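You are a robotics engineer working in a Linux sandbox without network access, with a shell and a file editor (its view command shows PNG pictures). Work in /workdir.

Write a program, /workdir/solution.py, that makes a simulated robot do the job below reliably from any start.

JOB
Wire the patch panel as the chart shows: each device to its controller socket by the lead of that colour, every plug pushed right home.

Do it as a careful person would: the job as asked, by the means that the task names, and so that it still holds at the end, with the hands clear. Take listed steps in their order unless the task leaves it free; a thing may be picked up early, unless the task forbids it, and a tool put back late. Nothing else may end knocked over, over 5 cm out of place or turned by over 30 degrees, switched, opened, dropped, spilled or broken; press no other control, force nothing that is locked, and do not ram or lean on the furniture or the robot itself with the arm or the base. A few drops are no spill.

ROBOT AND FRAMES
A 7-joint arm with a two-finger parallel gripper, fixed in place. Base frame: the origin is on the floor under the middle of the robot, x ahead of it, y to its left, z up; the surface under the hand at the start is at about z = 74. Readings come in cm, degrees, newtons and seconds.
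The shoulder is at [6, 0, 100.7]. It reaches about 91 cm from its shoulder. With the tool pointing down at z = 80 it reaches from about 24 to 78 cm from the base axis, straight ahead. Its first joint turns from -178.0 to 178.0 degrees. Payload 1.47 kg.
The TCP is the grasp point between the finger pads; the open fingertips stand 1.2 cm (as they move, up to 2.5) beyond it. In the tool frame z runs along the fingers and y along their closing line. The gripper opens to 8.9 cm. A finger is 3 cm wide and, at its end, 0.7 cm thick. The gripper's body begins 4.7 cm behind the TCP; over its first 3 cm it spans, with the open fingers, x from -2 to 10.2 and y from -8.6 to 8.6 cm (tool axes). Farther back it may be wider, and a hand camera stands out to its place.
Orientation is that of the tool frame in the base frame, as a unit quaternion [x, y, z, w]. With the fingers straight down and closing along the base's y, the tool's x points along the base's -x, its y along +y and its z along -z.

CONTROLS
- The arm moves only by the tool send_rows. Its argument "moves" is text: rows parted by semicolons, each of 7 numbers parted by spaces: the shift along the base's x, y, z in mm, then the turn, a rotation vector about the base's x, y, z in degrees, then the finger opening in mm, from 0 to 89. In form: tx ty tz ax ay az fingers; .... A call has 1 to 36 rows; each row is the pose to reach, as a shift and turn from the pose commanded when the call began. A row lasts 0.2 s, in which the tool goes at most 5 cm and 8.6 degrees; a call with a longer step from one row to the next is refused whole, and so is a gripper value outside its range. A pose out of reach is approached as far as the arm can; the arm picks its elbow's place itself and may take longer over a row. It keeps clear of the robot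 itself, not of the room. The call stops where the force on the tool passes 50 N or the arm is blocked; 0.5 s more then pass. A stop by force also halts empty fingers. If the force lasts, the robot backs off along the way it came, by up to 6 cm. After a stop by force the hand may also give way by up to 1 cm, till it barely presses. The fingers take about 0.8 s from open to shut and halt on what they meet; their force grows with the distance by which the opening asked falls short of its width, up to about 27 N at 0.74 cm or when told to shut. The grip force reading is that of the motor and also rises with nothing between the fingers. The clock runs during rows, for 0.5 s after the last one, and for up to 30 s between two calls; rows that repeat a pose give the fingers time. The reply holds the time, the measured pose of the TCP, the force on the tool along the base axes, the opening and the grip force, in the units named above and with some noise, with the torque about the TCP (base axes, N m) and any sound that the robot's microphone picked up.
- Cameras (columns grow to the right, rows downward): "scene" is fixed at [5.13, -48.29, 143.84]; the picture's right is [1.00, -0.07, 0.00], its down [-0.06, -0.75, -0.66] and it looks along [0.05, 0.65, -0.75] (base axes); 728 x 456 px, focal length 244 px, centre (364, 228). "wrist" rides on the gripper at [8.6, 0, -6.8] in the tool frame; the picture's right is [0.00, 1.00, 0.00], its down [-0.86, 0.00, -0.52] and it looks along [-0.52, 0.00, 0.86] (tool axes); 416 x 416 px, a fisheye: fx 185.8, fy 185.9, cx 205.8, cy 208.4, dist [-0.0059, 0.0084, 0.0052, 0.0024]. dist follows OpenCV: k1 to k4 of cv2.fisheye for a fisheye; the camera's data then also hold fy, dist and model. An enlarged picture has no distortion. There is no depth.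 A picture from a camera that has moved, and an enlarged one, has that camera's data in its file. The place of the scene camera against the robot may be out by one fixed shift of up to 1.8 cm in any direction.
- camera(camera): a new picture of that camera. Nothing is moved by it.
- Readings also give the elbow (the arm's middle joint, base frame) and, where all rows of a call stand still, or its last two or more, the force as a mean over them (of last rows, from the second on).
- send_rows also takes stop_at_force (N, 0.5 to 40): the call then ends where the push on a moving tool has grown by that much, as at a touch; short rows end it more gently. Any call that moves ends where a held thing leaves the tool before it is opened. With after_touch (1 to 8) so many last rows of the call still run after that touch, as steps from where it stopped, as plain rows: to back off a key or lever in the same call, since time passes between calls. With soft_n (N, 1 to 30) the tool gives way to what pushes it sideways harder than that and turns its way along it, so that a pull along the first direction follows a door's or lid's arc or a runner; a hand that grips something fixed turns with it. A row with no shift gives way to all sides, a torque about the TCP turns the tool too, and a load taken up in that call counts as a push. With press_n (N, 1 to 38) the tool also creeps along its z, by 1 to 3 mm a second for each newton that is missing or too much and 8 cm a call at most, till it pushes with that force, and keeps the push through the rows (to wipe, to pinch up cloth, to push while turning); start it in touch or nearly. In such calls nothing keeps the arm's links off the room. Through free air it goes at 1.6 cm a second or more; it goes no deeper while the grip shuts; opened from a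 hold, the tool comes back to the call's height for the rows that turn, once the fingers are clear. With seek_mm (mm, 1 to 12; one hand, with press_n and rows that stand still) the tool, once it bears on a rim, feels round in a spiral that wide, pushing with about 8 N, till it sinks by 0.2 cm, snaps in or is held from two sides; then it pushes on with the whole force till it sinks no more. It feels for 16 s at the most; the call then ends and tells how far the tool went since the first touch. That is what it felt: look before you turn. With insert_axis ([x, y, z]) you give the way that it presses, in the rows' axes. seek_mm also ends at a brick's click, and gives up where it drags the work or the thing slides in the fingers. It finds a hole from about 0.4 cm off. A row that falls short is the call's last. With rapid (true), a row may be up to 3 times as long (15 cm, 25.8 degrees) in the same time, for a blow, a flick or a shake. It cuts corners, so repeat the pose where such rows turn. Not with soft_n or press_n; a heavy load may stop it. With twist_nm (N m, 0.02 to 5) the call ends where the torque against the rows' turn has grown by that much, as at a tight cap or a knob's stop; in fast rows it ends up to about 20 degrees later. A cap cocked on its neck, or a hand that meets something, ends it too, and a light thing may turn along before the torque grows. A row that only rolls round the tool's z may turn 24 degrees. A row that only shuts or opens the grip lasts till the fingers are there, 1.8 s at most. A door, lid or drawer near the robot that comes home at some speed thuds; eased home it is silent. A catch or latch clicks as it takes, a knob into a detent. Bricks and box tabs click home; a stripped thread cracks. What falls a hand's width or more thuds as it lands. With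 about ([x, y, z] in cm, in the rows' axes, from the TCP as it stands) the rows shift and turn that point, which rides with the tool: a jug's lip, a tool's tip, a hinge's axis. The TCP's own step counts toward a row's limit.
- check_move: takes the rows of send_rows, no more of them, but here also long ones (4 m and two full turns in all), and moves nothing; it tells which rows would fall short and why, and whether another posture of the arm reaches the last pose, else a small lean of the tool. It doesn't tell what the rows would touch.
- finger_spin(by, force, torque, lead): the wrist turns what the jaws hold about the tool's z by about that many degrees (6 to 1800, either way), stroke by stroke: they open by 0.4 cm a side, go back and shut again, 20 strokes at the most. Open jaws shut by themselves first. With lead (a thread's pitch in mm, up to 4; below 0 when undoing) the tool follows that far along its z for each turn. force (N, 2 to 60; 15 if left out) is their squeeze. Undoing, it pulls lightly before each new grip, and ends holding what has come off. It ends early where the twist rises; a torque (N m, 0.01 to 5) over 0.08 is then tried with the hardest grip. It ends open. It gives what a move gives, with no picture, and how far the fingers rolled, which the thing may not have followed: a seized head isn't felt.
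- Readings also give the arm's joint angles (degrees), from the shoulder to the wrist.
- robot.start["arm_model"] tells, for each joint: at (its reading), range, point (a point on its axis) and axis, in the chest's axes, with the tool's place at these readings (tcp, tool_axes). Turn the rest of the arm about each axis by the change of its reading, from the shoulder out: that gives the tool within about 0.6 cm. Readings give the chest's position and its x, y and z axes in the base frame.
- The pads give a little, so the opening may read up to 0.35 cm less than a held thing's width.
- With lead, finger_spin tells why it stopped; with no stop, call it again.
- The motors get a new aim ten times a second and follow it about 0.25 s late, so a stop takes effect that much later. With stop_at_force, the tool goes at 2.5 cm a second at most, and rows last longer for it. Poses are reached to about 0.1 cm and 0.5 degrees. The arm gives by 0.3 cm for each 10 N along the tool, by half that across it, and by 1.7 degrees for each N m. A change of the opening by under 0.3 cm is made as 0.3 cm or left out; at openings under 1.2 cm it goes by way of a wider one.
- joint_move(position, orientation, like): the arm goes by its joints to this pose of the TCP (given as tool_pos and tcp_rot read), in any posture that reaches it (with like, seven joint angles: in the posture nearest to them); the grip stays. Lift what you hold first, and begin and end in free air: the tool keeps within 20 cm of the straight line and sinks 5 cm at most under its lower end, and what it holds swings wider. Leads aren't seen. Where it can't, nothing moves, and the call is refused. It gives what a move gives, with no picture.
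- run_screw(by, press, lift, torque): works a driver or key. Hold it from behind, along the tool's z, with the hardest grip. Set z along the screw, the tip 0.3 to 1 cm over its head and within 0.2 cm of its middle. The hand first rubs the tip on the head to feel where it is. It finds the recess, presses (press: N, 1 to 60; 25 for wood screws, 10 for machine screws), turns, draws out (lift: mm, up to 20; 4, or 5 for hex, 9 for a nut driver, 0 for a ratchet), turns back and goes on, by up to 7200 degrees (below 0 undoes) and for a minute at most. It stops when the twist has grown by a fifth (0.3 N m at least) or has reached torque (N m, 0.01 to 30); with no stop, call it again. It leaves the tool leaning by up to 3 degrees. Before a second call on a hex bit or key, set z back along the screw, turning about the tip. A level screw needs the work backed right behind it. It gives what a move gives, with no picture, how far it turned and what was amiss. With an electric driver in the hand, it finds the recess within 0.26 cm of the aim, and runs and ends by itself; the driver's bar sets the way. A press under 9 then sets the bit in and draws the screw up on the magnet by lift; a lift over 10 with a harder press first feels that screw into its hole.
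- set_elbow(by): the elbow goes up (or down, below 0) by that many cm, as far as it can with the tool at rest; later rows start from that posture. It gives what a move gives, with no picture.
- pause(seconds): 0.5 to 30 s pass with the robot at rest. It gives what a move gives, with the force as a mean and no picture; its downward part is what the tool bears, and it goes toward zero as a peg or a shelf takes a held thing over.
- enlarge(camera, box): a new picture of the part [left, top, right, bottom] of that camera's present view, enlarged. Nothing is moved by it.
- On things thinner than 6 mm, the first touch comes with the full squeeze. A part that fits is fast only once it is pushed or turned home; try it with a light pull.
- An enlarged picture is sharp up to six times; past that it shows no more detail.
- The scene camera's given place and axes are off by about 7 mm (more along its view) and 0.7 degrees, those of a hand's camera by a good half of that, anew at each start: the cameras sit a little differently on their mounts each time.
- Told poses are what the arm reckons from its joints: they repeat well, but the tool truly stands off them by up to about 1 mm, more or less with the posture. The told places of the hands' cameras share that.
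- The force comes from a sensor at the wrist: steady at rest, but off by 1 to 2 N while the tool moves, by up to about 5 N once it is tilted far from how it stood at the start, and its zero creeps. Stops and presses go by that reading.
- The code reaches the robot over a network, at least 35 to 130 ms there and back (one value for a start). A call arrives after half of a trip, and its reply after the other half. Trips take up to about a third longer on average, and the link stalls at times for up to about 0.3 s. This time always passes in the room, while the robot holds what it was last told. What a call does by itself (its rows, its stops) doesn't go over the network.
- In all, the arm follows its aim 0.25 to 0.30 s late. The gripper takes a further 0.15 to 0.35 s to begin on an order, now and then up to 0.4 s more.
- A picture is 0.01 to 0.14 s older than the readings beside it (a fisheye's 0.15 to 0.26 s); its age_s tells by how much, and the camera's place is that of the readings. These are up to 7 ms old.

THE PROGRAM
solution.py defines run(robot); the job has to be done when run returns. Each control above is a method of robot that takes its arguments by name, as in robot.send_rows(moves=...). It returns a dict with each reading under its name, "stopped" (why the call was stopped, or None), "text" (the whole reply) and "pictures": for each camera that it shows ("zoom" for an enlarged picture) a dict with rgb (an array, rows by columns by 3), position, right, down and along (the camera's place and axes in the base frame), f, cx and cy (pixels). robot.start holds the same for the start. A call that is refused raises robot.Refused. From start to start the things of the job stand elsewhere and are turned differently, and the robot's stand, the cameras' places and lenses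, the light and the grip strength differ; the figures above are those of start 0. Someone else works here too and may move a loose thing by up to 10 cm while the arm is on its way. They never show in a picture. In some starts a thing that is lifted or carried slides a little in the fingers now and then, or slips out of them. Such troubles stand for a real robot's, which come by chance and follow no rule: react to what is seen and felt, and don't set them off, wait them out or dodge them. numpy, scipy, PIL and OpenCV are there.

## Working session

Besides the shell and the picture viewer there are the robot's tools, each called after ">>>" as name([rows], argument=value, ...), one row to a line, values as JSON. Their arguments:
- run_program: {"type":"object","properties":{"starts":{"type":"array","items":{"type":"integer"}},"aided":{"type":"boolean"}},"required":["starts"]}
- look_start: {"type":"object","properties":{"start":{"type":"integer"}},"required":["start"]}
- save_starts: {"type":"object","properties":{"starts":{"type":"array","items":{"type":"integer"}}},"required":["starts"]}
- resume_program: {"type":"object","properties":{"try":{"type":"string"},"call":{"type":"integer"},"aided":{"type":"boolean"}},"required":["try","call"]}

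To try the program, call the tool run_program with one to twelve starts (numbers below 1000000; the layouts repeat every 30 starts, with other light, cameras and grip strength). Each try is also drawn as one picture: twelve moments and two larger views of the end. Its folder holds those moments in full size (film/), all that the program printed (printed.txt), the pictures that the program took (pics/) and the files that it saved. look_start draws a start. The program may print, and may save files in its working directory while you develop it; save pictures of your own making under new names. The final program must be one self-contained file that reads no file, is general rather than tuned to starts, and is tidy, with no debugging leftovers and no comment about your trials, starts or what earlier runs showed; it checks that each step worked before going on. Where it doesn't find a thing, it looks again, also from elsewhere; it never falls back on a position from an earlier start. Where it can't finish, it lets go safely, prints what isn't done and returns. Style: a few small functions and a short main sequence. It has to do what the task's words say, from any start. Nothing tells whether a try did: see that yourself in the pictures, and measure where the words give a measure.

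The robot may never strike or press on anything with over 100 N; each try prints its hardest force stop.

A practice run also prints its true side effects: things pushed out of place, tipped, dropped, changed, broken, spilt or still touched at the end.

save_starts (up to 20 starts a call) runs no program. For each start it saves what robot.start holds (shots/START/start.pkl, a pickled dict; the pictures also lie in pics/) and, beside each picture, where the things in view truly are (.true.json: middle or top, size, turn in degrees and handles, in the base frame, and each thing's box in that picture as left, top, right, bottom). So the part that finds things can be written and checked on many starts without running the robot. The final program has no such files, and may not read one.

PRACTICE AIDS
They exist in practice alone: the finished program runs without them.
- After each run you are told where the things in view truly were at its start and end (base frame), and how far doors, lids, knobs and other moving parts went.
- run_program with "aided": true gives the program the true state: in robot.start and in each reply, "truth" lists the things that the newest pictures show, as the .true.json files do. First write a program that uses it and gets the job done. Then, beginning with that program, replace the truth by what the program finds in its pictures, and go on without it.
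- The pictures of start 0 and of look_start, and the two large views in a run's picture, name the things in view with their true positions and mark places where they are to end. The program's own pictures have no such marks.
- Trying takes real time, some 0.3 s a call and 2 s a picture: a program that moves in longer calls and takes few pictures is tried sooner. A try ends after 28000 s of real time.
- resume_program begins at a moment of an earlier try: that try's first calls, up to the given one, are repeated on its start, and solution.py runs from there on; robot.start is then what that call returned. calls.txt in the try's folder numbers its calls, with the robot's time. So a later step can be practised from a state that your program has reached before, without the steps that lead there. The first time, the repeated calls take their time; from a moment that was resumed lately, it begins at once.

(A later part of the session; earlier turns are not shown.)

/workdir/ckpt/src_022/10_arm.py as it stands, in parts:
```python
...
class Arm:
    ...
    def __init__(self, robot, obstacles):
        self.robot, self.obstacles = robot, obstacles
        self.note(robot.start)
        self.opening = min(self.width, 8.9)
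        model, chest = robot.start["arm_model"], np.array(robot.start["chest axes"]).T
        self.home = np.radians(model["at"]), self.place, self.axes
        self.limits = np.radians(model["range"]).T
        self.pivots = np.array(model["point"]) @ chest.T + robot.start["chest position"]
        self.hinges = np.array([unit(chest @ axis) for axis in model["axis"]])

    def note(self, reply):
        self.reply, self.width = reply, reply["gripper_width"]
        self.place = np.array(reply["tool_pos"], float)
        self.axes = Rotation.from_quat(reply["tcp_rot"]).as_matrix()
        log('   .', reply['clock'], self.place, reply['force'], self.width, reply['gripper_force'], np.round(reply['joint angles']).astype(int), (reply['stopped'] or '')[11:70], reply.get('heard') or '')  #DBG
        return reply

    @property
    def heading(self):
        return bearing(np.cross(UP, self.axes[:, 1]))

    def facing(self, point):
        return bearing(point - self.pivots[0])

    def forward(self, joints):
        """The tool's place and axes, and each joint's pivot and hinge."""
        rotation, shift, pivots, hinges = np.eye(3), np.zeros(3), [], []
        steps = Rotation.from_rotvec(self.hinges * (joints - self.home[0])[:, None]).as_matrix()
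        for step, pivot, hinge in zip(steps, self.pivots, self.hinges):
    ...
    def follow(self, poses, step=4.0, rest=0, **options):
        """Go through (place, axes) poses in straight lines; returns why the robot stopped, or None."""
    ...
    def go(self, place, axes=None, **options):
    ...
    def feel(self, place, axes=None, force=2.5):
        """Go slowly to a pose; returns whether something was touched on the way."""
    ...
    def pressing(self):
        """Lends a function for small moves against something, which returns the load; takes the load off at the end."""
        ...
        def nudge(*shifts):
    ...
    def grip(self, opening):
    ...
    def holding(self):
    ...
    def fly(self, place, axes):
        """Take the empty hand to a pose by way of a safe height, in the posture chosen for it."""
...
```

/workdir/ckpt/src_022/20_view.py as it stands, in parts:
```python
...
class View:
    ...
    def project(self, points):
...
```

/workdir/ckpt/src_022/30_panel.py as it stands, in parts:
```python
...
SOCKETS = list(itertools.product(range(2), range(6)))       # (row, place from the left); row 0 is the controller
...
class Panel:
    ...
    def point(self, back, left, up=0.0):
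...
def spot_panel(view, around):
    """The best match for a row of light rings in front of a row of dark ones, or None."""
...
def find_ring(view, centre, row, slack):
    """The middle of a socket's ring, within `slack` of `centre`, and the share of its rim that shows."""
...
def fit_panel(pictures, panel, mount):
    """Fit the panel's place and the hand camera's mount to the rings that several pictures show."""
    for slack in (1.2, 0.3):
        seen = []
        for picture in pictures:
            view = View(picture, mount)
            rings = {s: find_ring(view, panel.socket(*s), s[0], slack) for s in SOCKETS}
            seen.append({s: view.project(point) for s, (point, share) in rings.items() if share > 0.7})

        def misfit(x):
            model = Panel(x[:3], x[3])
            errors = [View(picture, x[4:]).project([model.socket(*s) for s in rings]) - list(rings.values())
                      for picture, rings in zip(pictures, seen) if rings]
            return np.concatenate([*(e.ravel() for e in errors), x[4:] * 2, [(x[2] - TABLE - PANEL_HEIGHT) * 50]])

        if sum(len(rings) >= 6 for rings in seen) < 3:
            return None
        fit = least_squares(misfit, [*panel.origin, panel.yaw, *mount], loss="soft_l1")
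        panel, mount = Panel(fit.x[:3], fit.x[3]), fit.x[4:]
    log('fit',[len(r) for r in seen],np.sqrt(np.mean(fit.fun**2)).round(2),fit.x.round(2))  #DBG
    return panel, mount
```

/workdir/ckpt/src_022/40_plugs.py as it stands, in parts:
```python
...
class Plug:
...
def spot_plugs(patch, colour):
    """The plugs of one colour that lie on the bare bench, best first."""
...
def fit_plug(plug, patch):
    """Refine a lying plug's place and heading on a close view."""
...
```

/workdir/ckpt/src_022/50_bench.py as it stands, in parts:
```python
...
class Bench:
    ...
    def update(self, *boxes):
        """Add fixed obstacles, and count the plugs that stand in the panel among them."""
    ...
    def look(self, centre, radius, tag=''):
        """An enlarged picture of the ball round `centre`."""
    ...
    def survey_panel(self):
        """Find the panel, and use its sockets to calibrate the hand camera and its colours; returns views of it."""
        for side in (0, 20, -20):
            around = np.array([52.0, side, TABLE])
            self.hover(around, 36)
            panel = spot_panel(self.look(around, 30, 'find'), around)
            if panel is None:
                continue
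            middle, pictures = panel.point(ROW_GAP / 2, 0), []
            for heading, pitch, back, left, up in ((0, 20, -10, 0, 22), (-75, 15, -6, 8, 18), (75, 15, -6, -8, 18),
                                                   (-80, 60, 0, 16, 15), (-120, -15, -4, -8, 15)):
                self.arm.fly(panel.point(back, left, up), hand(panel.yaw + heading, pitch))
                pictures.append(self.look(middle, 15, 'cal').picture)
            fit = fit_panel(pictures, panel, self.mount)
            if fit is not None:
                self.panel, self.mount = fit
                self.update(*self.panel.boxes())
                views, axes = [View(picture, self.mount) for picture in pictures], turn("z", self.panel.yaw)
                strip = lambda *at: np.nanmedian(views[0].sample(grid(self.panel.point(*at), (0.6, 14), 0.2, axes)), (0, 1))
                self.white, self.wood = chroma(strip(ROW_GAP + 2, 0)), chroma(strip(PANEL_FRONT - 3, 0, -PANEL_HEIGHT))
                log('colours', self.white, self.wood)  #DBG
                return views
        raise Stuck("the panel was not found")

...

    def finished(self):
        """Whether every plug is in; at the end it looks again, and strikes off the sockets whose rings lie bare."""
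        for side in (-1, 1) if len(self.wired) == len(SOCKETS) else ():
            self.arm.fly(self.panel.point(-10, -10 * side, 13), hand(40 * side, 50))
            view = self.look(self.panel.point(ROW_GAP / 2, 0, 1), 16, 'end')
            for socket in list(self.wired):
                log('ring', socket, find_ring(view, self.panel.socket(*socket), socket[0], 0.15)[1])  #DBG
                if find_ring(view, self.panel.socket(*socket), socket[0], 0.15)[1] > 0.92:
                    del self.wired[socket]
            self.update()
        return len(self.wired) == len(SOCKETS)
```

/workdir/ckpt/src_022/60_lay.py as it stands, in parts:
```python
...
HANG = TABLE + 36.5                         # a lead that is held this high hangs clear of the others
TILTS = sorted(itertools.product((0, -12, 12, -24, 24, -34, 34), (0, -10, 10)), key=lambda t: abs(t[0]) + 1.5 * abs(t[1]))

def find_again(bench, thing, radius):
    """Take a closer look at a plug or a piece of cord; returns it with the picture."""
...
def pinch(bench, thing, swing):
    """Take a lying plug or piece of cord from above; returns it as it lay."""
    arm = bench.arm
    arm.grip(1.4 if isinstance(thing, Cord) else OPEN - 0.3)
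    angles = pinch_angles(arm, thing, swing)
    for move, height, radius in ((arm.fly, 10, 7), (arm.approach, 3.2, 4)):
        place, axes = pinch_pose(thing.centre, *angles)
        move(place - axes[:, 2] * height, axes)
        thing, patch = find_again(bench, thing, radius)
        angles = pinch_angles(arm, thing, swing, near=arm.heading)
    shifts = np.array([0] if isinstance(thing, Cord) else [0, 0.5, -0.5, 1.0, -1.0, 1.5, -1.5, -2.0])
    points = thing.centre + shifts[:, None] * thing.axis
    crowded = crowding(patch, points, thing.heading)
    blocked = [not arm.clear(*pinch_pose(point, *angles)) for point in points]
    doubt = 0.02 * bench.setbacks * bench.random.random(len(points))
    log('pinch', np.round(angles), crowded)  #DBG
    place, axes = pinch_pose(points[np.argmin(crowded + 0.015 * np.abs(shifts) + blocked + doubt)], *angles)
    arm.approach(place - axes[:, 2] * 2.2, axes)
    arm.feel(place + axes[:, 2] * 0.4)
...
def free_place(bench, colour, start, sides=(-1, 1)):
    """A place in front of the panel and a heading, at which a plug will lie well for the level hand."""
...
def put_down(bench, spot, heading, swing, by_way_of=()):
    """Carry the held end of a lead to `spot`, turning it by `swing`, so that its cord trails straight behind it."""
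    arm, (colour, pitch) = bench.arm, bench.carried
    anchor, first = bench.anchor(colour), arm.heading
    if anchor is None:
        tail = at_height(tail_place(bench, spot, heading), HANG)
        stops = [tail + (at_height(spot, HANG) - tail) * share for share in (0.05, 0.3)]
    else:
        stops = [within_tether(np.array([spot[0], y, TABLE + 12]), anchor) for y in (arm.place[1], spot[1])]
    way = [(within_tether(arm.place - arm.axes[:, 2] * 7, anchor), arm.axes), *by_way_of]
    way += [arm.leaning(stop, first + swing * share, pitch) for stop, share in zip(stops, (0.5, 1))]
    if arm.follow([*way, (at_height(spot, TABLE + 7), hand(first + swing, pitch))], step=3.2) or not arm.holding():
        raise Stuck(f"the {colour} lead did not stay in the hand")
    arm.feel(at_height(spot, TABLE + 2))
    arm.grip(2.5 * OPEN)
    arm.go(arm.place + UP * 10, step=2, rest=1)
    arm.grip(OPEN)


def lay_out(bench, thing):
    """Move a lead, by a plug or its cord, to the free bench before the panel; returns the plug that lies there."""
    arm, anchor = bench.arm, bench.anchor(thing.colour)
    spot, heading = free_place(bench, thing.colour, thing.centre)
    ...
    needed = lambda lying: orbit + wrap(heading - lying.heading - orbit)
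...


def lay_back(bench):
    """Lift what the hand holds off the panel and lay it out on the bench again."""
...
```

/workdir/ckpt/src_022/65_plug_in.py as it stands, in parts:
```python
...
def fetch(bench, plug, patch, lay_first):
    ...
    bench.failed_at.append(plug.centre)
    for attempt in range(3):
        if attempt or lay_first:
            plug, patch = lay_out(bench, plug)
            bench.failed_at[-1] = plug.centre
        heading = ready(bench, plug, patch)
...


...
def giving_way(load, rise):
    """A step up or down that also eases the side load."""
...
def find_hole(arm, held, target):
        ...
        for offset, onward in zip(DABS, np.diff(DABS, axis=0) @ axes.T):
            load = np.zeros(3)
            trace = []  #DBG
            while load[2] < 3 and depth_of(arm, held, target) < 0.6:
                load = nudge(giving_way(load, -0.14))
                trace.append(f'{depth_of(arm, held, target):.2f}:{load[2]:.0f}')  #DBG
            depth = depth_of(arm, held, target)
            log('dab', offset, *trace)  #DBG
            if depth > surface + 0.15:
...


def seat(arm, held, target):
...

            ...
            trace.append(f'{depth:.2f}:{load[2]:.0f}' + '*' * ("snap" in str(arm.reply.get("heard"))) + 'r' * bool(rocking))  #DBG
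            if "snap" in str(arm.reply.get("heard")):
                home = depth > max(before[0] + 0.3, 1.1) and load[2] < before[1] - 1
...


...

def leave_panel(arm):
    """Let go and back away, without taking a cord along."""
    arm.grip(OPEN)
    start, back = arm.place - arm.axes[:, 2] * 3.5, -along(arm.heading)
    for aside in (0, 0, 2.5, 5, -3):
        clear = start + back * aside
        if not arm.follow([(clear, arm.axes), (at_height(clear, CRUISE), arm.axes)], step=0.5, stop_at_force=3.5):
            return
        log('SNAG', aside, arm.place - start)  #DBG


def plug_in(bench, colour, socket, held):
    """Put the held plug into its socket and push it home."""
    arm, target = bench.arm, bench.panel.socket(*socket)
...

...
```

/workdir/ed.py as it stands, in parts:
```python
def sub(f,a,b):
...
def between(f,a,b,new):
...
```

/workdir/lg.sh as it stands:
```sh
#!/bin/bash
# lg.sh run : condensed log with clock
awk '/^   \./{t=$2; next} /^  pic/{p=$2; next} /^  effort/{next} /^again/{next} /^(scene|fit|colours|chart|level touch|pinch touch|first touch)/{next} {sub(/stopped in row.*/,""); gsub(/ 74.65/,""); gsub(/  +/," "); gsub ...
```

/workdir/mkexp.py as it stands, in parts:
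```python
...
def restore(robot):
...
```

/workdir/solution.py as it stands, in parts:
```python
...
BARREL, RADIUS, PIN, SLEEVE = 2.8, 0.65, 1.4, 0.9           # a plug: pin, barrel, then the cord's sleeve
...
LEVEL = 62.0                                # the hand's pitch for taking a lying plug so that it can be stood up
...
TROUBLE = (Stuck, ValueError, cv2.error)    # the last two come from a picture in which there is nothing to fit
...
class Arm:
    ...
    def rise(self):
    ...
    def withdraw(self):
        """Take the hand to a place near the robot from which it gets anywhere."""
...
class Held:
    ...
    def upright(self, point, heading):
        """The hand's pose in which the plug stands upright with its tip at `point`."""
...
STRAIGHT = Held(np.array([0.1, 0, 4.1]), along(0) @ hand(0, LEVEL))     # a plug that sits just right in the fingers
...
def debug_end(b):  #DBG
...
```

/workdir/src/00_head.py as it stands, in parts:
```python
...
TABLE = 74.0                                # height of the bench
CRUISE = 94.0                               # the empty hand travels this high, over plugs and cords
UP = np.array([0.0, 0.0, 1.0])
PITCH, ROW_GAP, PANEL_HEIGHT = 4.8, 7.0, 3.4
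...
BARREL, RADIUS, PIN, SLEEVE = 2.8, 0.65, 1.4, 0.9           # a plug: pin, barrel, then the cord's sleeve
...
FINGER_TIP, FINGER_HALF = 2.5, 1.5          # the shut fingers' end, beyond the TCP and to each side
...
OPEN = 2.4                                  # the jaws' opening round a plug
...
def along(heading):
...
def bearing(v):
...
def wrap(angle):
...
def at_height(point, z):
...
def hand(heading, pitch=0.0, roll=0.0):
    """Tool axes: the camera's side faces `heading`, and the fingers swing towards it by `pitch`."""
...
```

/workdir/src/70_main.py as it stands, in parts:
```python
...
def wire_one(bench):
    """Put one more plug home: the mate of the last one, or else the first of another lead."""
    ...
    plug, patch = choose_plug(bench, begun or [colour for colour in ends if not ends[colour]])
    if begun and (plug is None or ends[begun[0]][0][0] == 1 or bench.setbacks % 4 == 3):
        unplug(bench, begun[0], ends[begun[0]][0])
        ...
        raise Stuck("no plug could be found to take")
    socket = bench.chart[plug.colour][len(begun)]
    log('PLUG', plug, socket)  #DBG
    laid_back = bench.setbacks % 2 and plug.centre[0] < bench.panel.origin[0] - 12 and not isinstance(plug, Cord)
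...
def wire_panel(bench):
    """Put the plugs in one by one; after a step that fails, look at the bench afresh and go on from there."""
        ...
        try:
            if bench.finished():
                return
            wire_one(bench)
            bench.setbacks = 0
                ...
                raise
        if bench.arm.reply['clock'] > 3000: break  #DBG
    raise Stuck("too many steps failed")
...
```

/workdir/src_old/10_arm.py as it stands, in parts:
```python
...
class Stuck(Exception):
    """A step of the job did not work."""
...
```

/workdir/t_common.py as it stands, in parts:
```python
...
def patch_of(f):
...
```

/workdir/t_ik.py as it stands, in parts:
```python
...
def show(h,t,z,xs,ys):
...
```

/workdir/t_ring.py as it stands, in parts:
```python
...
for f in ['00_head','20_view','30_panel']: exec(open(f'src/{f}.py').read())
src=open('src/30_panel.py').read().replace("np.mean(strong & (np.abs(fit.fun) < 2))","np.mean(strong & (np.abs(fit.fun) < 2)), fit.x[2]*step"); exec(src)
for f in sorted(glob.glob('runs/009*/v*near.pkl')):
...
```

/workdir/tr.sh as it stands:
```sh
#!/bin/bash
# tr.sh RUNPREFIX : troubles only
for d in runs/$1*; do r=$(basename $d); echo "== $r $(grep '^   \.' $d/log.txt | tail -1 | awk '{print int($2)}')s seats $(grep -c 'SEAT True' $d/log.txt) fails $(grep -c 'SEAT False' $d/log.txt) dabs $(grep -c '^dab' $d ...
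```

```bash
cd /workdir && cat > e1.py <<'E'
from ed import *
sub('src/10_arm.py','''        self.robot, self.obstacles = robot, obstacles
        self.note''','''        self.robot, self.obstacles = robot, obstacles
        self.pops = 0           # how many plugs have been heard to come out of their sockets unbidden
        self.note''')
sub('src/10_arm.py','''        self.axes = Rotation.from_quat(reply["tcp_rot"]).as_matrix()
''','''        self.axes = Rotation.from_quat(reply["tcp_rot"]).as_matrix()
        self.pops += self.heard("pop")
''')
sub('src/10_arm.py','''    @property
    def heading(self):
        return bearing(np.cross(UP, self.axes[:, 1]))
''','''    def heard(self, sound):
        return str(self.reply.get("heard")).count(sound)

    @property
    def heading(self):
        return bearing(np.cross(UP, self.axes[:, 1]))
''')
sub('src/65_plug_in.py','''            if "snap" in str(arm.reply.get("heard")):''','''            if arm.heard("snap"):''')
sub('src/65_plug_in.py','''    load = np.zeros(3)
    with arm.pressing() as nudge:
        for _ in range(12):
            if arm.place[2] < height - 0.6:
                load = nudge(giving_way(load, 0.3))
    arm.go(at_height(arm.place, height))
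''','''    load, pops = np.zeros(3), arm.pops
    with arm.pressing() as nudge:
        for _ in range(12):
            if arm.place[2] < height - 0.6:
                load = nudge(giving_way(load, 0.3))
    arm.go(at_height(arm.place, height))
    arm.pops = pops
''')
between('src/65_plug_in.py','def leave_panel(arm):','def plug_in(','''def leave_panel(arm):
    """Let go and back away.  A cord that is caught in a finger's joints comes free as the jaws open wider."""
    start, back = arm.place - arm.axes[:, 2] * 3.5, -along(arm.heading)
    for opening, aside in ((OPEN, 0), (4.2, 0), (4.2, 2.5), (5.5, 0), (OPEN, 5), (4.2, -3)):
        arm.grip(opening)
        clear = start + back * aside
        if not arm.follow([(clear, arm.axes), (at_height(clear, CRUISE), arm.axes)], step=0.5, stop_at_force=3.5):
            break
        log('SNAG', aside, arm.place - start)  #DBG
    arm.grip(OPEN)


''')
sub('src/30_panel.py','''to the rings that several pictures show."""''','''to the rings in several pictures; None unless all show."""''')
sub('src/30_panel.py','''        if sum(len(rings) >= 6 for rings in seen) < 3:''','''        log('seen', [sum(s in rings for rings in seen) for s in SOCKETS])  #DBG
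        if any(sum(socket in rings for rings in seen) < 2 for socket in SOCKETS):''')
sub('src/50_bench.py','''            fit = fit_panel(pictures, panel, self.mount)
''','''            guesses = (Panel(panel.point(0, shift), panel.yaw) for shift in (0, PITCH, -PITCH))
            fit = next(filter(None, (fit_panel(pictures, guess, self.mount) for guess in guesses)), None)
''')
between('src/50_bench.py','    def finished(self):',None,'') if False else None
s=open('src/50_bench.py').read(); i=s.index('    def finished(self):')
open('src/50_bench.py','w').write(s[:i]+'''    def stands(self, socket):
        """Whether the shut fingers feel a plug standing in this socket."""
        arm, top = self.arm, self.panel.socket(*socket) + UP * (BARREL + FINGER_TIP)
        arm.grip(0)
        arm.fly(top + UP * 4, hand(arm.facing(top) + 90))
        felt = arm.feel(top - UP * 0.6, force=5)
        log('FELT', socket, felt, arm.place - top)  #DBG
        arm.go(top + UP * 8, step=0.5, stop_at_force=3.5)
        arm.grip(OPEN)
        return felt

    def inspect(self):
        """Strike off the plugs that are out again: by their bare rings and, if more were heard to pop out, by touch."""
        pops, expected = self.arm.pops, len(self.wired) - self.arm.pops
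        for side in (-1, 1):
            self.arm.fly(self.panel.point(-10, -10 * side, 13), hand(40 * side, 50))
            view = self.look(self.panel.point(ROW_GAP / 2, 0, 1), 16, 'end')
            for socket in list(self.wired):
                log('ring', socket, find_ring(view, self.panel.socket(*socket), socket[0], 0.15)[1])  #DBG
                if find_ring(view, self.panel.socket(*socket), socket[0], 0.15)[1] > 0.92:
                    del self.wired[socket]
        for socket in reversed(list(self.wired)):
            if len(self.wired) > expected and not self.stands(socket):
                del self.wired[socket]
        log('INSPECT', pops, set(SOCKETS) - set(self.wired))  #DBG
        self.arm.pops -= pops
        self.update()


''')
sub('src/70_main.py','''            if bench.finished():
                return
''','''            while bench.arm.pops:
                bench.inspect()
            if len(bench.wired) == len(SOCKETS):
                bench.inspect()
            if len(bench.wired) == len(SOCKETS):
                return
''')
sub('src/70_main.py','''    if begun and (plug is None or ends[begun[0]][0][0] == 1 or bench.setbacks % 4 == 3):''','''    if begun and (plug is None or bench.setbacks % 4 == 3):''')
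sub('src/70_main.py','''    socket = bench.chart[plug.colour][len(begun)]
''','''    socket = next(s for s in bench.chart[plug.colour] if s not in bench.wired)
''')
sub('src/60_lay.py','''    if arm.follow([*way, (at_height(spot, TABLE + 7), hand(first + swing, pitch))], step=3.2) or not arm.holding():
        raise Stuck(f"the {colour} lead did not stay in the hand")
''','''    way.append((at_height(spot, TABLE + 7), hand(first + swing, pitch)))
    if arm.follow(way, step=3.2, stop_at_force=PULL) or not arm.holding():
        raise Stuck(f"the {colour} lead caught on something or slipped from the hand")
''')
sub('src/60_lay.py','''TILTS = sorted''','''PULL = 15.0                                 # the hardest pull, in newtons, on a lead that is caught
TILTS = sorted''')
E
python e1.py; cat ed.py; grep -h '^STUCK' runs/0{1[5-9],2[0-2]}_*/log.txt | sed -E 's/(red|green|blue|yellow|white|black)/C/' | sort | uniq -c | sort -rn | head -20
cat > t_pan.py <<'E'
import os; os.environ['ECHO']=''
exec(open('t_common.py').read())
from multiprocessing import Pool
def one(r):
    out=[]
    global log
    log=lambda *a: out.append(a)
    f=sorted(glob.glob(r+'/v*_find.pkl'))[0]; d,b,v=load(f); p=spot_panel(v,d['centre'])
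    pics=[pickle.load(open(f,'rb'))['pic'] for f in sorted(glob.glob(r+'/v*_cal.pkl'))[:5]]
    res=[]
    for sh in (0,PITCH,-PITCH):
        out.clear(); fit=fit_panel(pics,Panel(p.point(0,sh),p.yaw),np.zeros(6)); res.append((fit is not None,[min(a[1]) for a in out if a[0]=='seen']))
    return r,res
for r,res in Pool(4).map(one,sorted(glob.glob('runs/02[12]_*')+glob.glob('runs/01[67]_*'))): print(r[5:],res)
E
python t_pan.py | sed 's/False/-/g; s/True/OK/g' | awk '{$1=""; print}' | sort | uniq -c
```

```text
def sub(f,a,b):
    f='src/'+f if '/' not in f else f
    s=open(f).read(); assert s.count(a)==1,(f,a,s.count(a)); open(f,'w').write(s.replace(a,b))
def between(f,a,b,new):
    f='src/'+f if '/' not in f else f
    s=open(f).read(); i=s.index(a); j=s.index(b,i) if b else len(s); open(f,'w').write(s[:i]+new+s[j:])
     34 STUCK the C plug did not go home
     18 STUCK the fingers found no room beside the C lead
     18 STUCK the C plug could not be taken straight
     17 STUCK the C lead has to be begun again
     13 STUCK the C plug would not lie well
     12 STUCK the C lead is not where it was
      3 STUCK the C lead is out of reach
      2 STUCK the C lead did not stay in the hand
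      2 STUCK a move was refused
      1 STUCK the fingers did not get the C lead alone
      1  [(-, [0]), (-, [0]), (OK, [2, 3])]
      6  [(OK, [4, 4]), (-, [0]), (-, [0])]
      3  [(OK, [4, 5]), (-, [0]), (-, [0])]
      1  [(OK, [5, 4]), (-, [0]), (-, [0])]
     27  [(OK, [5, 5]), (-, [0]), (-, [0])]
```

```bash
cd /workdir && cat > e2.py <<'E'
from ed import *
between('src/50_bench.py','    def inspect(self):',None,'''    def finished(self):
        """Whether every plug is in.

        At the end, and when plugs were heard to pop out, it strikes off the sockets whose rings lie bare,
        and feels for the rest of those that were heard.
        """
        arm, count = self.arm, len(self.wired)
        for side in (-1, 1) if arm.pops or count == len(SOCKETS) else ():
            arm.fly(self.panel.point(-10, -10 * side, 13), hand(40 * side, 50))
            view = self.look(self.panel.point(ROW_GAP / 2, 0, 1), 16, 'end')
            for socket in list(self.wired):
                log('ring', socket, find_ring(view, self.panel.socket(*socket), socket[0], 0.15)[1])  #DBG
                if find_ring(view, self.panel.socket(*socket), socket[0], 0.15)[1] > 0.92:
                    del self.wired[socket]
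        for socket in reversed(list(self.wired)):
            if count - len(self.wired) < arm.pops and not self.stands(socket):
                del self.wired[socket]
        if arm.pops or count != len(self.wired): log('INSPECT', arm.pops, count, set(SOCKETS) - set(self.wired))  #DBG
        arm.pops = 0
        self.update()
        return len(self.wired) == len(SOCKETS)


''')
between('src/70_main.py','            while bench.arm.pops:','            wire_one(bench)','''            if bench.finished():
                return
''')
E
python e2.py; sed -i 's/UNPLUG|REGRIP/UNPLUG|REGRIP|INSPECT|FELT/' tr.sh
cat > t_pair.py <<'E'
import os; os.environ['ECHO']=''
exec(open('t_common.py').read())
import sys
ims=[]
for n in map(int,sys.argv[3:]):
    d,b,v,p=patch_of(glob.glob(f'runs/{sys.argv[1]}/v{n:03d}_*')[0]); im=np.uint8(v.rgb).copy(); im=cv2.resize(im,None,fx=1,fy=1)
    for pl in spot_plugs(p,sys.argv[2])[:3]:
        f=fit_plug(pl,p)
        for q,c in ((pl,(255,255,0)),(f,(0,255,0))):
            a,e=v.project(np.array([q.centre-q.axis*1.4,q.centre+q.axis*2.8])).astype(int); cv2.arrowedLine(im,tuple(a),tuple(e),c,1)
        cv2.putText(im,f'{pl.score:.2f}/{f.score:.2f}',tuple(e),0,.45,(0,255,0))
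    ims.append(im)
while len(ims)%4: ims.append(ims[0]*0)
cv2.imwrite('v/m.jpg',np.vstack([np.hstack(ims[i:i+4]) for i in range(0,len(ims),4)])[...,::-1])
E
python t_pair.py 022_start32 black 119 120 129 130 139 140 145 146
```

```text
(no output)
```

View /workdir/v/m.jpg

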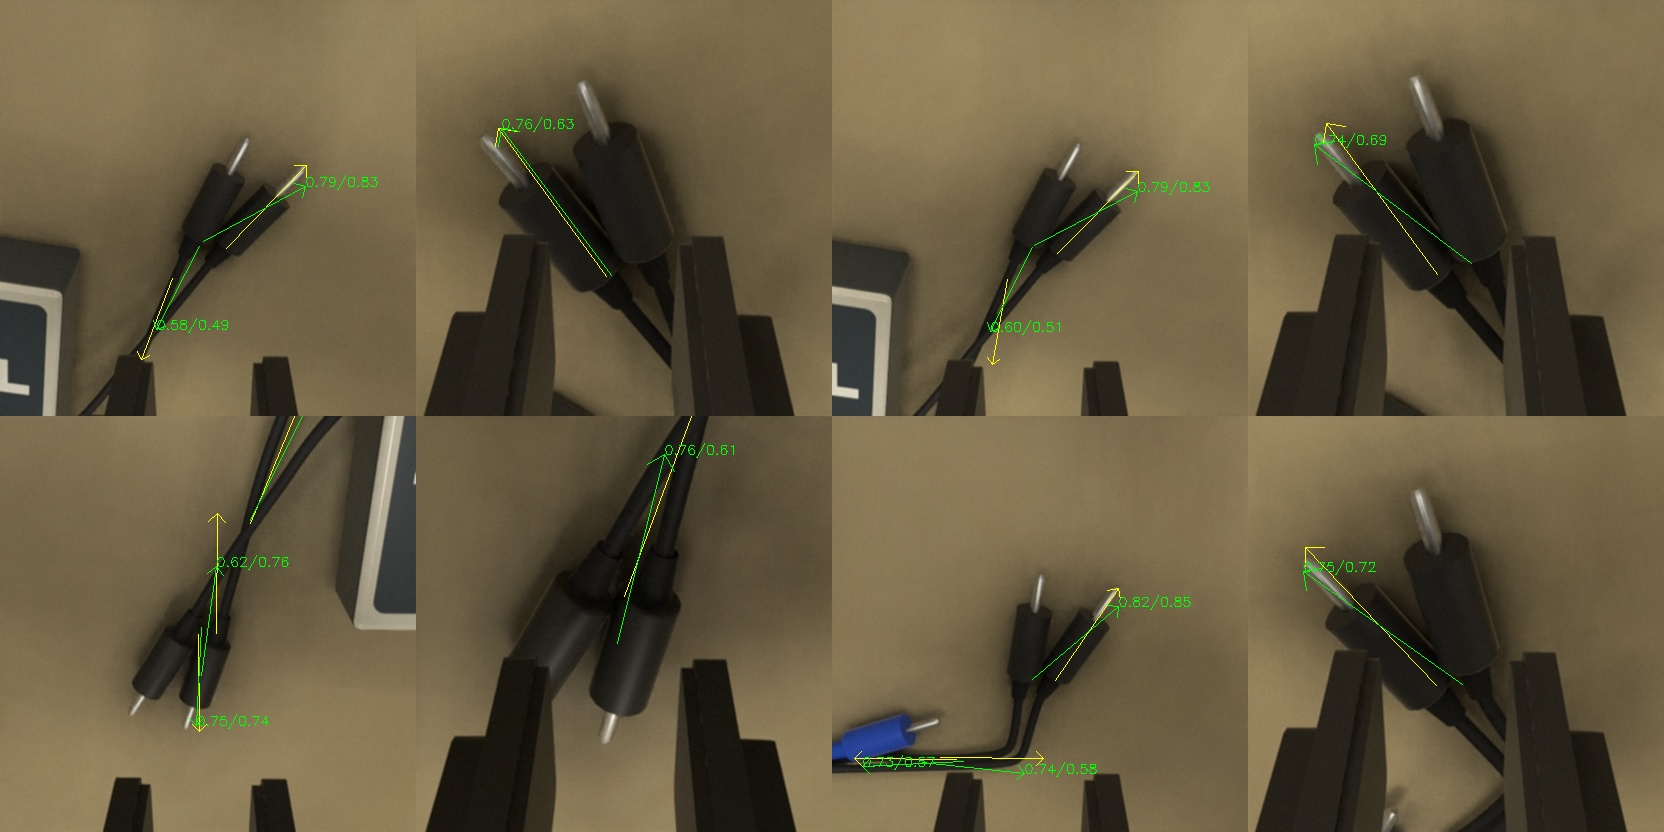

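```bash
cd /workdir && python - <<'E'
from ed import *
sub('60_lay.py','[0, 0.5, -0.5, 1.0, -1.0, 1.5, -1.5, -2.0]','[0, 0.5, -0.5, 1.0, -1.0, 1.5, -1.5, 2.1, -2.0, 3.0]')
E
cat > exp_pop.py <<'E'
def run(robot):
    b=restore(robot); arm=b.arm
    b.wired[(1,4)]=None
    for s in b.wired: b.wired[s]=STRAIGHT.upright(b.panel.socket(*s)-UP*PIN,118 if s[1]<3 else -118)
    b.update(); b.tail=np.array([35.,0,75]); b.carried='blue',LEVEL
    arm.grip(OPEN); arm.rise()
    try: wire_panel(b)
    except TROUBLE as e: print('stopped',e)
    print(sorted(b.wired)); debug_end(b); arm.withdraw()
E
sed -i "s/reply\['clock'\] > 3000/reply['clock'] > 4000/" src/70_main.py
python mkexp.py 022_start32 268 exp_pop.py; grep -n -E 'wired' solution.py | tail -3; python - <<'E'
import pickle; print(pickle.load(open('/workdir/runs/022_start32/v268_near.pkl','rb'))['wired'])
E
```

```text
clock 2292.1
['1443 2292.1 s send_rows\n', '1444 2292.2 s enlarge\n']
1470:    b.wired[(1,4)]=None
1471:    for s in b.wired: b.wired[s]=STRAIGHT.upright(b.panel.socket(*s)-UP*PIN,118 if s[1]<3 else -118)
1476:    print(sorted(b.wired)); debug_end(b); arm.withdraw()
{(0, 1), (1, 2), (0, 4), (1, 5), (0, 0), (1, 1), (0, 3), (0, 2), (0, 5), (1, 0), (1, 3)}
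```

```bash
cd /workdir && sed -i 's/    arm.grip(OPEN); arm.rise()/    arm.pops=2; arm.grip(OPEN); arm.rise()/' exp_pop.py && python mkexp.py 022_start32 268 exp_pop.py
```

```text
clock 2292.1
['1443 2292.1 s send_rows\n', '1444 2292.2 s enlarge\n']
```

>>> resume_program(try="022_start32", call=1462)

```text
start 32: the program ran to its end; ended at 4025 s after 776 calls; force stops 0; side effects: none; picture: runs/024_start32/film.png
truly, at the start (base frame, cm): patch lead middle [50.5, 43.6, 74.2]; plug middle [39.6, 41.5, 74.6], turned -80.0 degrees; plug middle [40.3, 37.6, 74.6], turned -80.0 degrees; patch lead middle [69.5, 40.9, 74.2]; plug middle [58.2, 43.8, 74.6], turned -94.0 degrees; plug middle [57.9, 39.8, 74.6], turned -94.0 degrees; patch lead middle [58.5, 31.5, 74.2]; plug middle [47.0, 30.8, 74.6], turned -81.0 degrees; plug middle [47.7, 26.9, 74.6], turned -81.0 degrees; patch lead middle [62.4, -14.0, 74.2]; plug middle [51.1, -11.3, 74.6], turned -93.0 degrees; plug middle [50.8, -15.3, 74.6], turned -93.0 degrees; patch lead middle [51.0, -24.6, 74.4]; plug middle [40.7, -19.0, 74.6], turned -110.0 degrees; plug middle [39.4, -22.8, 74.6], turned -107.0 degrees; patch lead middle [55.2, -24.3, 74.6]
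truly, at the end (base frame, cm): patch lead middle [54.9, -0.6, 80.7]; plug middle [51.8, -2.0, 78.5], turned -57.0 degrees; plug middle [58.8, 7.6, 78.5], turned -23.0 degrees; patch lead middle [56.3, 23.2, 79.9]; plug middle [58.8, 22.0, 78.5], turned 63.0 degrees; plug middle [51.8, 17.2, 78.5], turned -37.0 degrees; patch lead middle [52.2, -0.5, 80.4]; plug middle [58.8, -2.0, 78.5], turned 5.0 degrees; plug middle [51.8, 2.8, 78.5], turned -20.0 degrees; patch lead middle [53.8, 14.7, 80.5]; plug middle [51.8, 22.0, 78.5], turned -144.0 degrees; plug middle [58.8, 12.4, 78.5], turned 73.0 degrees; patch lead middle [43.4, -1.5, 77.4]; plug middle [37.7, -12.5, 74.7], turned 150.0 degrees; plug middle [51.8, 7.6, 78.5], turned -19.0 degrees; patch lead middle [58.5, 10.7, 80.6]
stopped too many steps failed
[(0, 0), (0, 1), (0, 2), (0, 3), (0, 4), (0, 5), (1, 0), (1, 1), (1, 2), (1, 3), (1, 5)]
```

```bash
cd /workdir; ./lg.sh 024_start32 | grep -v -E ' (dab|pin|held|ring) ' | cut -c1-110 | head -110
```

```text
2330 p2 INSPECT 3 12 {(1, 3), (1, 4), (0, 5)}
2359 p6 UNPLUG (0, 3) [ 0.06 -0.07 0.01] 1.28
2367 p6 place [30.77 -2.01] -112.0 3.5 20
2424 p6 STUCK the blue lead has to be begun again
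2438 p10 PLUG <blue [32.64 10.39] 100 0.97> (0, 3)
2438 p10 ready <blue [32.64 10.39] 100 0.97> 0.04 100.0
2443 p11 ready <blue [32.71 10.4 ] 97 0.96> 0.02 96.55
2474 p13 SEAT True 0.41:2 0.71:0 0.81:3 0.89:6 0.94:9 0.99:11 1.40:6*
2486 p15 PLUG <blue [31.86 -5.72] -100 0.80> (1, 4)
2486 p15 ready <blue [31.86 -5.72] -100 0.80> 0.08 None
2486 p15 place [30.9 27.99] 125.0 2.17 20
2494 p17 pinch [75. 0. 0.] [0.15 0.16 0.12 0.14 0.09 0.14 0.07 0.09 0.05 0.06]
2496 p17 STUCK the fingers found no room beside the blue lead
2509 p19 PLUG <blue [31.02 -5.57] 60 0.98> (1, 4)
2509 p19 ready <blue [31.02 -5.57] 60 0.98> 0.2 None
2509 p19 place [30.89 24.99] 125.0 2.34 20
2516 p21 pinch [53. 0. 0.] [0.07 0.08 0.04 0.08 0.03 0.07 0.02 0.05 0.01 0.04]
2551 p22 ready <blue [30.9 26.15] 75 0.96> 0.0 None
2551 p22 place [30.9 27.99] 125.0 4.11 20
2558 p24 pinch [75. 0. 0.] [0.02 0. 0.02 0. 0.03 0. 0.04 0. 0.04 0. ]
2581 p25 ready <blue [31.31 26.96] 73 0.95> 0.0 None
2581 p25 STUCK the blue plug would not lie well
2586 p27 PLUG <blue [37.8 19.97] 120 0.61> (1, 4)
2586 p27 ready <blue [37.8 19.97] 120 0.61> 0.0 114.0
2591 p28 STUCK the blue lead is not where it was
2618 p31 UNPLUG (0, 3) [-0.02 0.02 0.05] 1.28
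2626 p31 place [33.89 24.98] 112.0 10.18 20
2681 p31 STUCK the blue lead has to be begun again
2698 p35 PLUG <blue [30.46 -0.82] -120 1.00> (0, 3)
2698 p35 place [33.83 12.98] -112 5.74 20
2705 p37 pinch [62. 0. 0.] [0. 0. 0. 0. 0. 0. 0. 0.01 0. 0. ]
2762 p38 ready <blue [33.98 12.68] -121 0.97> 0.0 -121.25
2770 p39 ready <blue [34.03 12.65] -121 0.97> 0.0 -121.43
2802 p41 SEAT True 0.49:3 0.72:2 0.79:6 0.86:7 0.94:11 0.99:13 1.38:8*
2815 p43 PLUG <blue [33.9 30.39] 60 1.00> (1, 4)
2815 p43 ready <blue [33.9 30.39] 60 1.00> 0.01 None
2815 p43 place [30.9 27.99] 125.0 2.59 20
2822 p45 pinch [57. 0. 0.] [0.01 0. 0. 0. 0.01 0. 0.01 0. 0.01 0. ]
2845 p46 ready <blue [31. 27.64] 64 0.94> 0.0 None
2845 p46 place [30.75 -5.01] -125.0 2.85 20
2856 p48 pinch [-116. 0. 0.] [0. 0.01 0. 0. 0.01 0. 0. 0. 0. 0. ]
2893 p49 ready <blue [30.93 -4.94] 174 0.96> 0.0 None
2893 p49 STUCK the blue plug would not lie well
2897 p51 PLUG <blue [34.09 -5.32] 0 0.69> (1, 4)
2897 p51 ready <blue [34.09 -5.32] 0 0.69> 0.01 None
2897 p51 place [30.9 27.99] 125.0 6.08 20
2903 p53 pinch [-5. 0. 0.] [0. 0. 0. 0. 0. 0. 0.02 0. 0.06 0. ]
2938 p54 ready <blue [31.01 27.69] 72 0.97> 0.0 None
2938 p54 place [30.74 -8.01] -125.0 7.69 20
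2946 p56 pinch [-108. 0. 0.] [0. 0. 0. 0. 0. 0. 0. 0.01 0. 0. ]
2983 p57 ready <blue [30.94 -7.85] -180 0.97> 0.0 None
2983 p57 STUCK the blue plug would not lie well
2988 p59 PLUG <blue [36.3 -3.45] -100 0.65> (1, 4)
2988 p59 ready <blue [36.3 -3.45] -100 0.65> 0.0 -100.0
2994 p60 ready <blue [31.67 -7.95] 178 0.79> 0.0 None
2994 p60 place [ 33.7 -17.02 ] -116.3 7.95 20
3005 p62 pinch [-180. 0. 0.] [0. 0. 0. 0. 0. 0. 0. 0. 0. 0.]
3030 p63 ready <blue [ 33.97 -16.34 ] -157 0.96> 0.24 None
3030 p63 place [ 30.71 -14.01 ] -124.31 9.91 20
3039 p65 pinch [19. 0. 0.] [0.18 0.12 0.23 0.07 0.26 0. 0.28 0. 0.26 0. ]
3061 p66 ready <blue [ 32.8 -12.3 ] -174 0.98> 0.13 None
3061 p66 STUCK the blue plug would not lie well
3081 p69 UNPLUG (0, 3) [ 0.02 -0.01 -0.02] 1.28
3090 p69 place [33.83 12.98] -112.0 16.37 20
3150 p69 STUCK the blue lead has to be begun again
3166 p73 PLUG <blue [26.99 31.42] 10 0.97> (0, 3)
3166 p73 place [33.89 24.98] 112 9.85 20
3175 p75 pinch [13. 0. 0.] [0. 0. 0. 0. 0. 0. 0. 0. 0. 0.]
3231 p76 ready <blue [35.83 25.73] 29 0.97> 0.01 None
3231 p76 place [33.89 24.98] 112 14.43 20
3239 p78 pinch [19. 0. 0.] [0. 0. 0. 0. 0. 0. 0. 0. 0. 0.]
3293 p79 ready <blue [32.86 25.13] 25 0.96> 0.0 None
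3293 p79 place [33.89 24.98] 112 14.86 20
3301 p81 pinch [25. 0. 0.] [0. 0. 0. 0. 0. 0. 0. 0. 0. 0.]
3355 p82 ready <blue [33.38 24.02] 62 0.96> 0.0 None
3355 p82 STUCK the blue plug would not lie well
3369 p86 PLUG <green [27.27 13.78] 60 0.98> (0, 5)
3369 p86 ready <green [27.27 13.78] 60 0.98> 0.0 None
3369 p86 place [ 36.69 -20.03 ] -112 16.97 20
3376 p88 pinch [62. 0. 0.] [0. 0. 0. 0. 0. 0. 0. 0. 0. 0.]
3424 p89 ready <green [ 36.34 -21.05 ] -120 0.94> 0.0 -119.66
3430 p90 ready <green [ 36.32 -21.14 ] -120 0.97> 0.0 -119.74
3470 p92 SEAT True 0.48:4 0.77:2 0.82:5 0.88:7 0.97:10 1.00:12 1.05:15 1.48:11*r
3481 p94 PLUG <green [25.95 8.75] 110 0.97> (1, 3)
3481 p94 ready <green [25.95 8.75] 110 0.97> 0.0 116.0
3487 p95 ready <green [26. 8.45] 109 0.97> 0.0 114.56
3533 p97 SEAT False 0.39:3 0.48:4 0.77:2 0.81:5 0.90:7 0.92:11 0.93:14 0.93:15 0.99:19r
3533 p97 REGRIP 0.99
3547 p97 SEAT True 1.05:4 1.06:5 1.08:8 1.14:11 1.19:14 1.62:9*
3567 p101 PLUG <blue [35.86 3.41] -30 0.89> (0, 3)
3567 p101 place [33.75 -5.02] -112 1.75 20
3573 p103 pinch [-27. 0. 0.] [0. 0. 0. 0. 0.02 0. 0.02 0. 0.02 0. ]
3624 p104 ready <blue [35.24 -5.57] -107 0.82> 0.18 None
3624 p104 place [33.89 24.98] 112 1.48 20
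3635 p106 pinch [73. 0. 0.] [0.07 0.05 0.14 0.01 0.19 0. 0.21 0. 0.23 0. ]
3683 p107 ready <blue [35.34 23.25] 118 0.90> 0.16 None
3683 p107 place [33.75 -5.02] -112 4.18 20
3692 p109 pinch [-62. 0. 0.] [0.12 0.11 0.16 0.1 0.16 0.05 0.13 0.04 0.11 0. ]
3740 p110 ready <blue [34.62 -2.24] -112 0.91> 0.13 None
3740 p110 STUCK the blue plug would not lie well
3754 p114 PLUG <blue [35.46 19.28] 140 1.00> (0, 3)
3754 p114 ready <blue [35.46 19.28] 140 1.00> 0.01 128.0
3760 p115 ready <blue [35.48 19.31] 133 0.95> 0.02 127.12
3812 p117 SEAT True 0.33:3 0.43:5 0.72:3 0.77:6 0.85:10 0.90:12 0.96:14 1.36:10*
3824 p119 PLUG <blue [33.07 -3.07] -140 0.92> (1, 4)
3824 p119 ready <blue [33.07 -3.07] -140 0.92> 0.19 None
3824 p119 place [ 30.71 -14.01 ] -124.31 0.98 20
3830 p121 pinch [37. 0. 0.] [0.12 0.05 0.19 0. 0.23 0. 0.26 0. 0.26 0. ]
3856 p122 ready <blue [36.23 -9.25] 56 0.91> 0.0 56.19
3861 p123 ready <blue [36.09 -9.51] -124 0.88> 0.07 -123.88
```

```bash
cd /workdir && python show.py 024_start32 4 400 15 22 25 38 46 49 57 66 76 79 104 122
```

```text
(no output)
```

View /workdir/v/m.jpg

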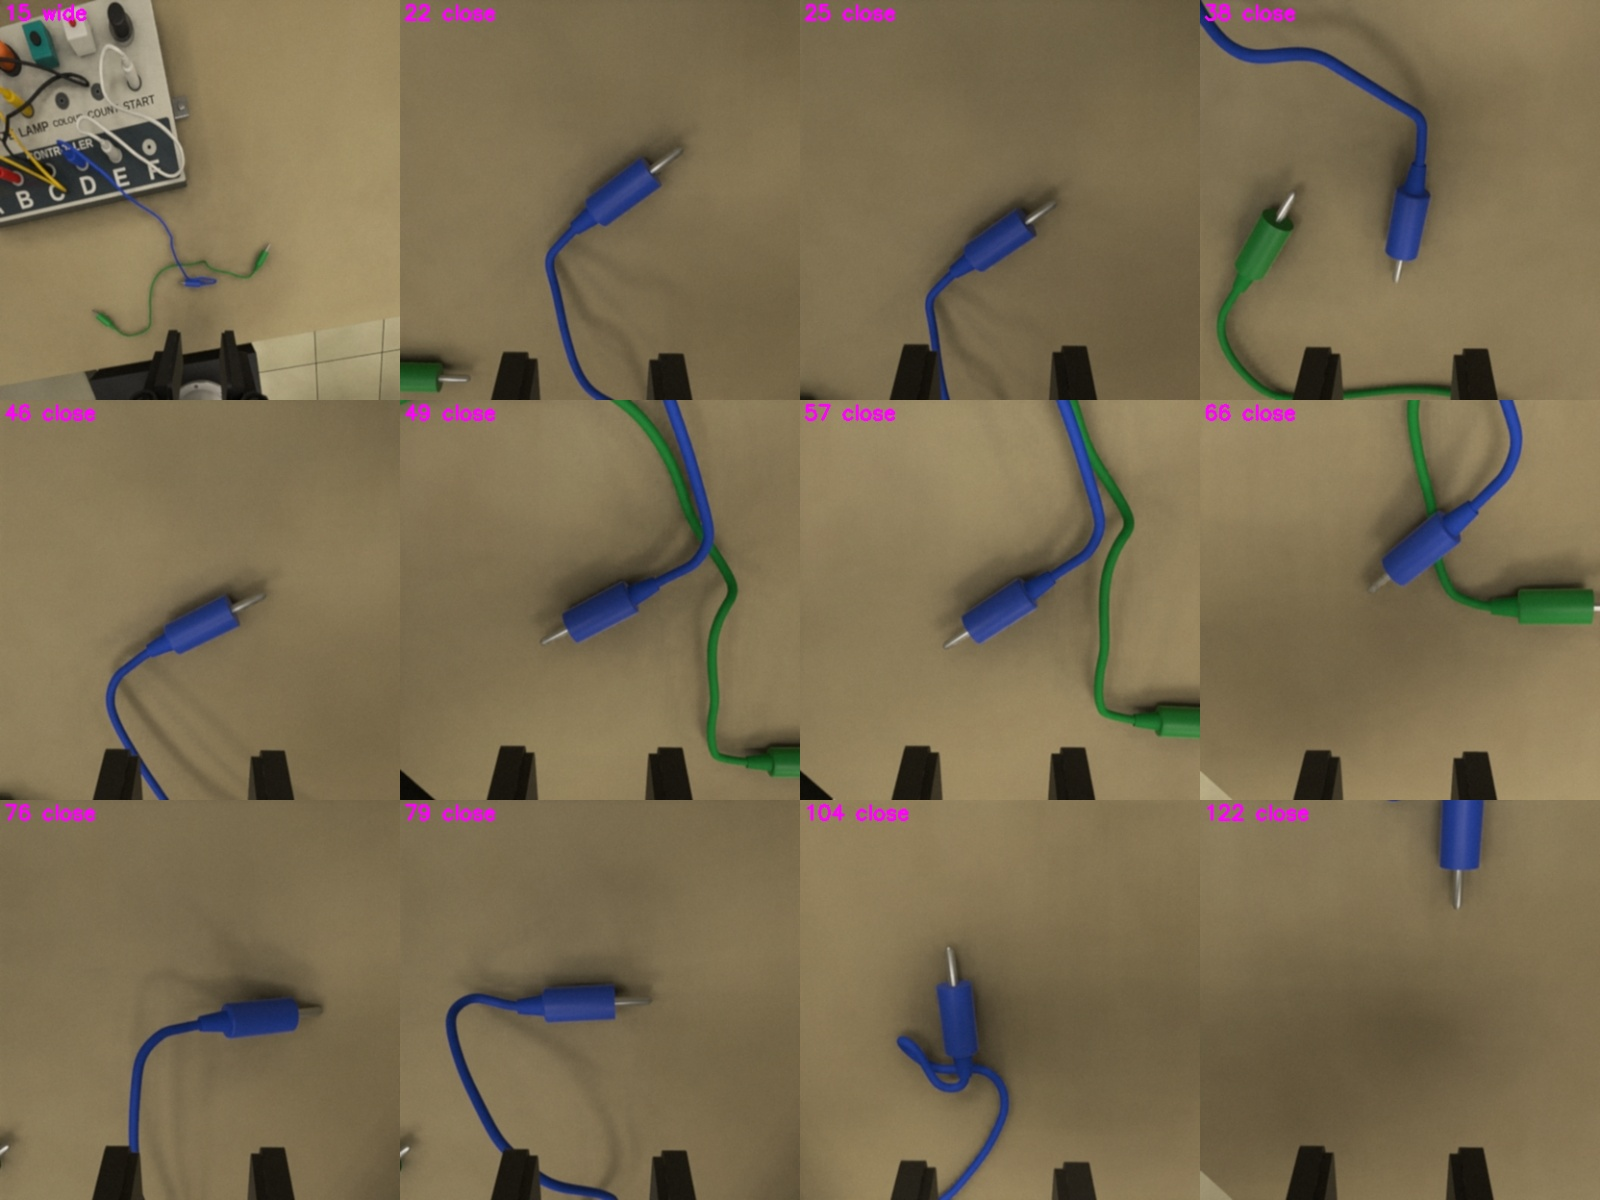

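```bash
cd /workdir && python - <<'E'
from ed import *
between('60_lay.py','def lay_out(bench, thing):','def lay_back(','''def lay_out(bench, thing, spring=0):
    """Move a lead, by a plug or its cord, to the free bench before the panel.

    A kinked cord turns its plug awry as it is let go; `spring` is how far it is expected to.
    Returns the plug that lies there, its picture, and how far it did spring round.
    """
    arm, anchor = bench.arm, bench.anchor(thing.colour)
    spot, heading = free_place(bench, thing.colour, thing.centre)
    orbit = 0 if anchor is None else bearing(spot - anchor) % 360 - bearing(thing.centre - anchor) % 360
    needed = lambda lying: orbit + wrap(heading - lying.heading - orbit) - spring
    travel = arm.facing(spot) - arm.facing(thing.centre)
    thing = pinch(bench, thing, needed(thing) - travel)
    wrist = wrap(arm.facing(thing.centre) - arm.heading) + travel
    swing = wrist - np.clip(wrist - needed(thing), -155, 155)
    put_down(bench, spot, heading, swing)
    bench.laid[np.sign(heading)] += 1
    plug, patch = find_again(bench, Plug(spot, along(heading), thing.colour), 7)
    log('SPRING', heading, spring, thing.heading + swing, plug.heading)  #DBG
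    return plug, patch, 0 if isinstance(thing, Cord) else np.clip(wrap(plug.heading - thing.heading - swing), -100, 100)


''')
sub('65_plug_in.py','''    for attempt in range(3):
        if attempt or lay_first:
            plug, patch = lay_out(bench, plug)
''','''    spring = 0
    for attempt in range(4):
        if attempt or lay_first:
            plug, patch, spring = lay_out(bench, plug, spring)
''')
E
sed -i "s/reply\['clock'\] > 4000/reply['clock'] > 2750/" src/70_main.py; python mkexp.py 022_start32 268 exp_pop.py;  sed -i "s/reply\['clock'\] > 2750/reply['clock'] > 3000/" src/70_main.py
```

```text
clock 2292.1
['1443 2292.1 s send_rows\n', '1444 2292.2 s enlarge\n']
```

>>> resume_program(try="022_start32", call=1462)

```text
start 32: the program ran to its end; ended at 2842 s after 257 calls; force stops 0; side effects: none; picture: runs/025_start32/film.png
truly, at the start (base frame, cm): patch lead middle [50.5, 43.6, 74.2]; plug middle [39.6, 41.5, 74.6], turned -80.0 degrees; plug middle [40.3, 37.6, 74.6], turned -80.0 degrees; patch lead middle [69.5, 40.9, 74.2]; plug middle [58.2, 43.8, 74.6], turned -94.0 degrees; plug middle [57.9, 39.8, 74.6], turned -94.0 degrees; patch lead middle [58.5, 31.5, 74.2]; plug middle [47.0, 30.8, 74.6], turned -81.0 degrees; plug middle [47.7, 26.9, 74.6], turned -81.0 degrees; patch lead middle [62.4, -14.0, 74.2]; plug middle [51.1, -11.3, 74.6], turned -93.0 degrees; plug middle [50.8, -15.3, 74.6], turned -93.0 degrees; patch lead middle [51.0, -24.6, 74.4]; plug middle [40.7, -19.0, 74.6], turned -110.0 degrees; plug middle [39.4, -22.8, 74.6], turned -107.0 degrees; patch lead middle [55.2, -24.3, 74.6]
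truly, at the end (base frame, cm): patch lead middle [42.6, 5.5, 77.8]; plug middle [51.8, -2.0, 78.5], turned -54.0 degrees; plug middle [28.8, 13.2, 74.7], turned 3.0 degrees; patch lead middle [56.3, 23.2, 79.9]; plug middle [58.8, 22.0, 78.5], turned 63.0 degrees; plug middle [51.8, 17.2, 78.5], turned -37.0 degrees; patch lead middle [55.0, -2.7, 80.1]; plug middle [58.8, -2.0, 78.5], turned 4.0 degrees; plug middle [51.8, 2.8, 78.5], turned -21.0 degrees; patch lead middle [53.7, 14.7, 80.5]; plug middle [51.8, 22.0, 78.5], turned -144.0 degrees; plug middle [58.8, 12.4, 78.5], turned 73.0 degrees; patch lead middle [56.6, 7.4, 82.5]; plug middle [58.8, 2.8, 78.5], turned 80.0 degrees; plug middle [51.8, 7.6, 78.5], turned 163.0 degrees; patch lead middle [58.5, 10.7, 80.4]
stopped too many steps failed
[(0, 0), (0, 1), (0, 2), (0, 3), (0, 4), (0, 5), (1, 0), (1, 1), (1, 2), (1, 4), (1, 5)]
```

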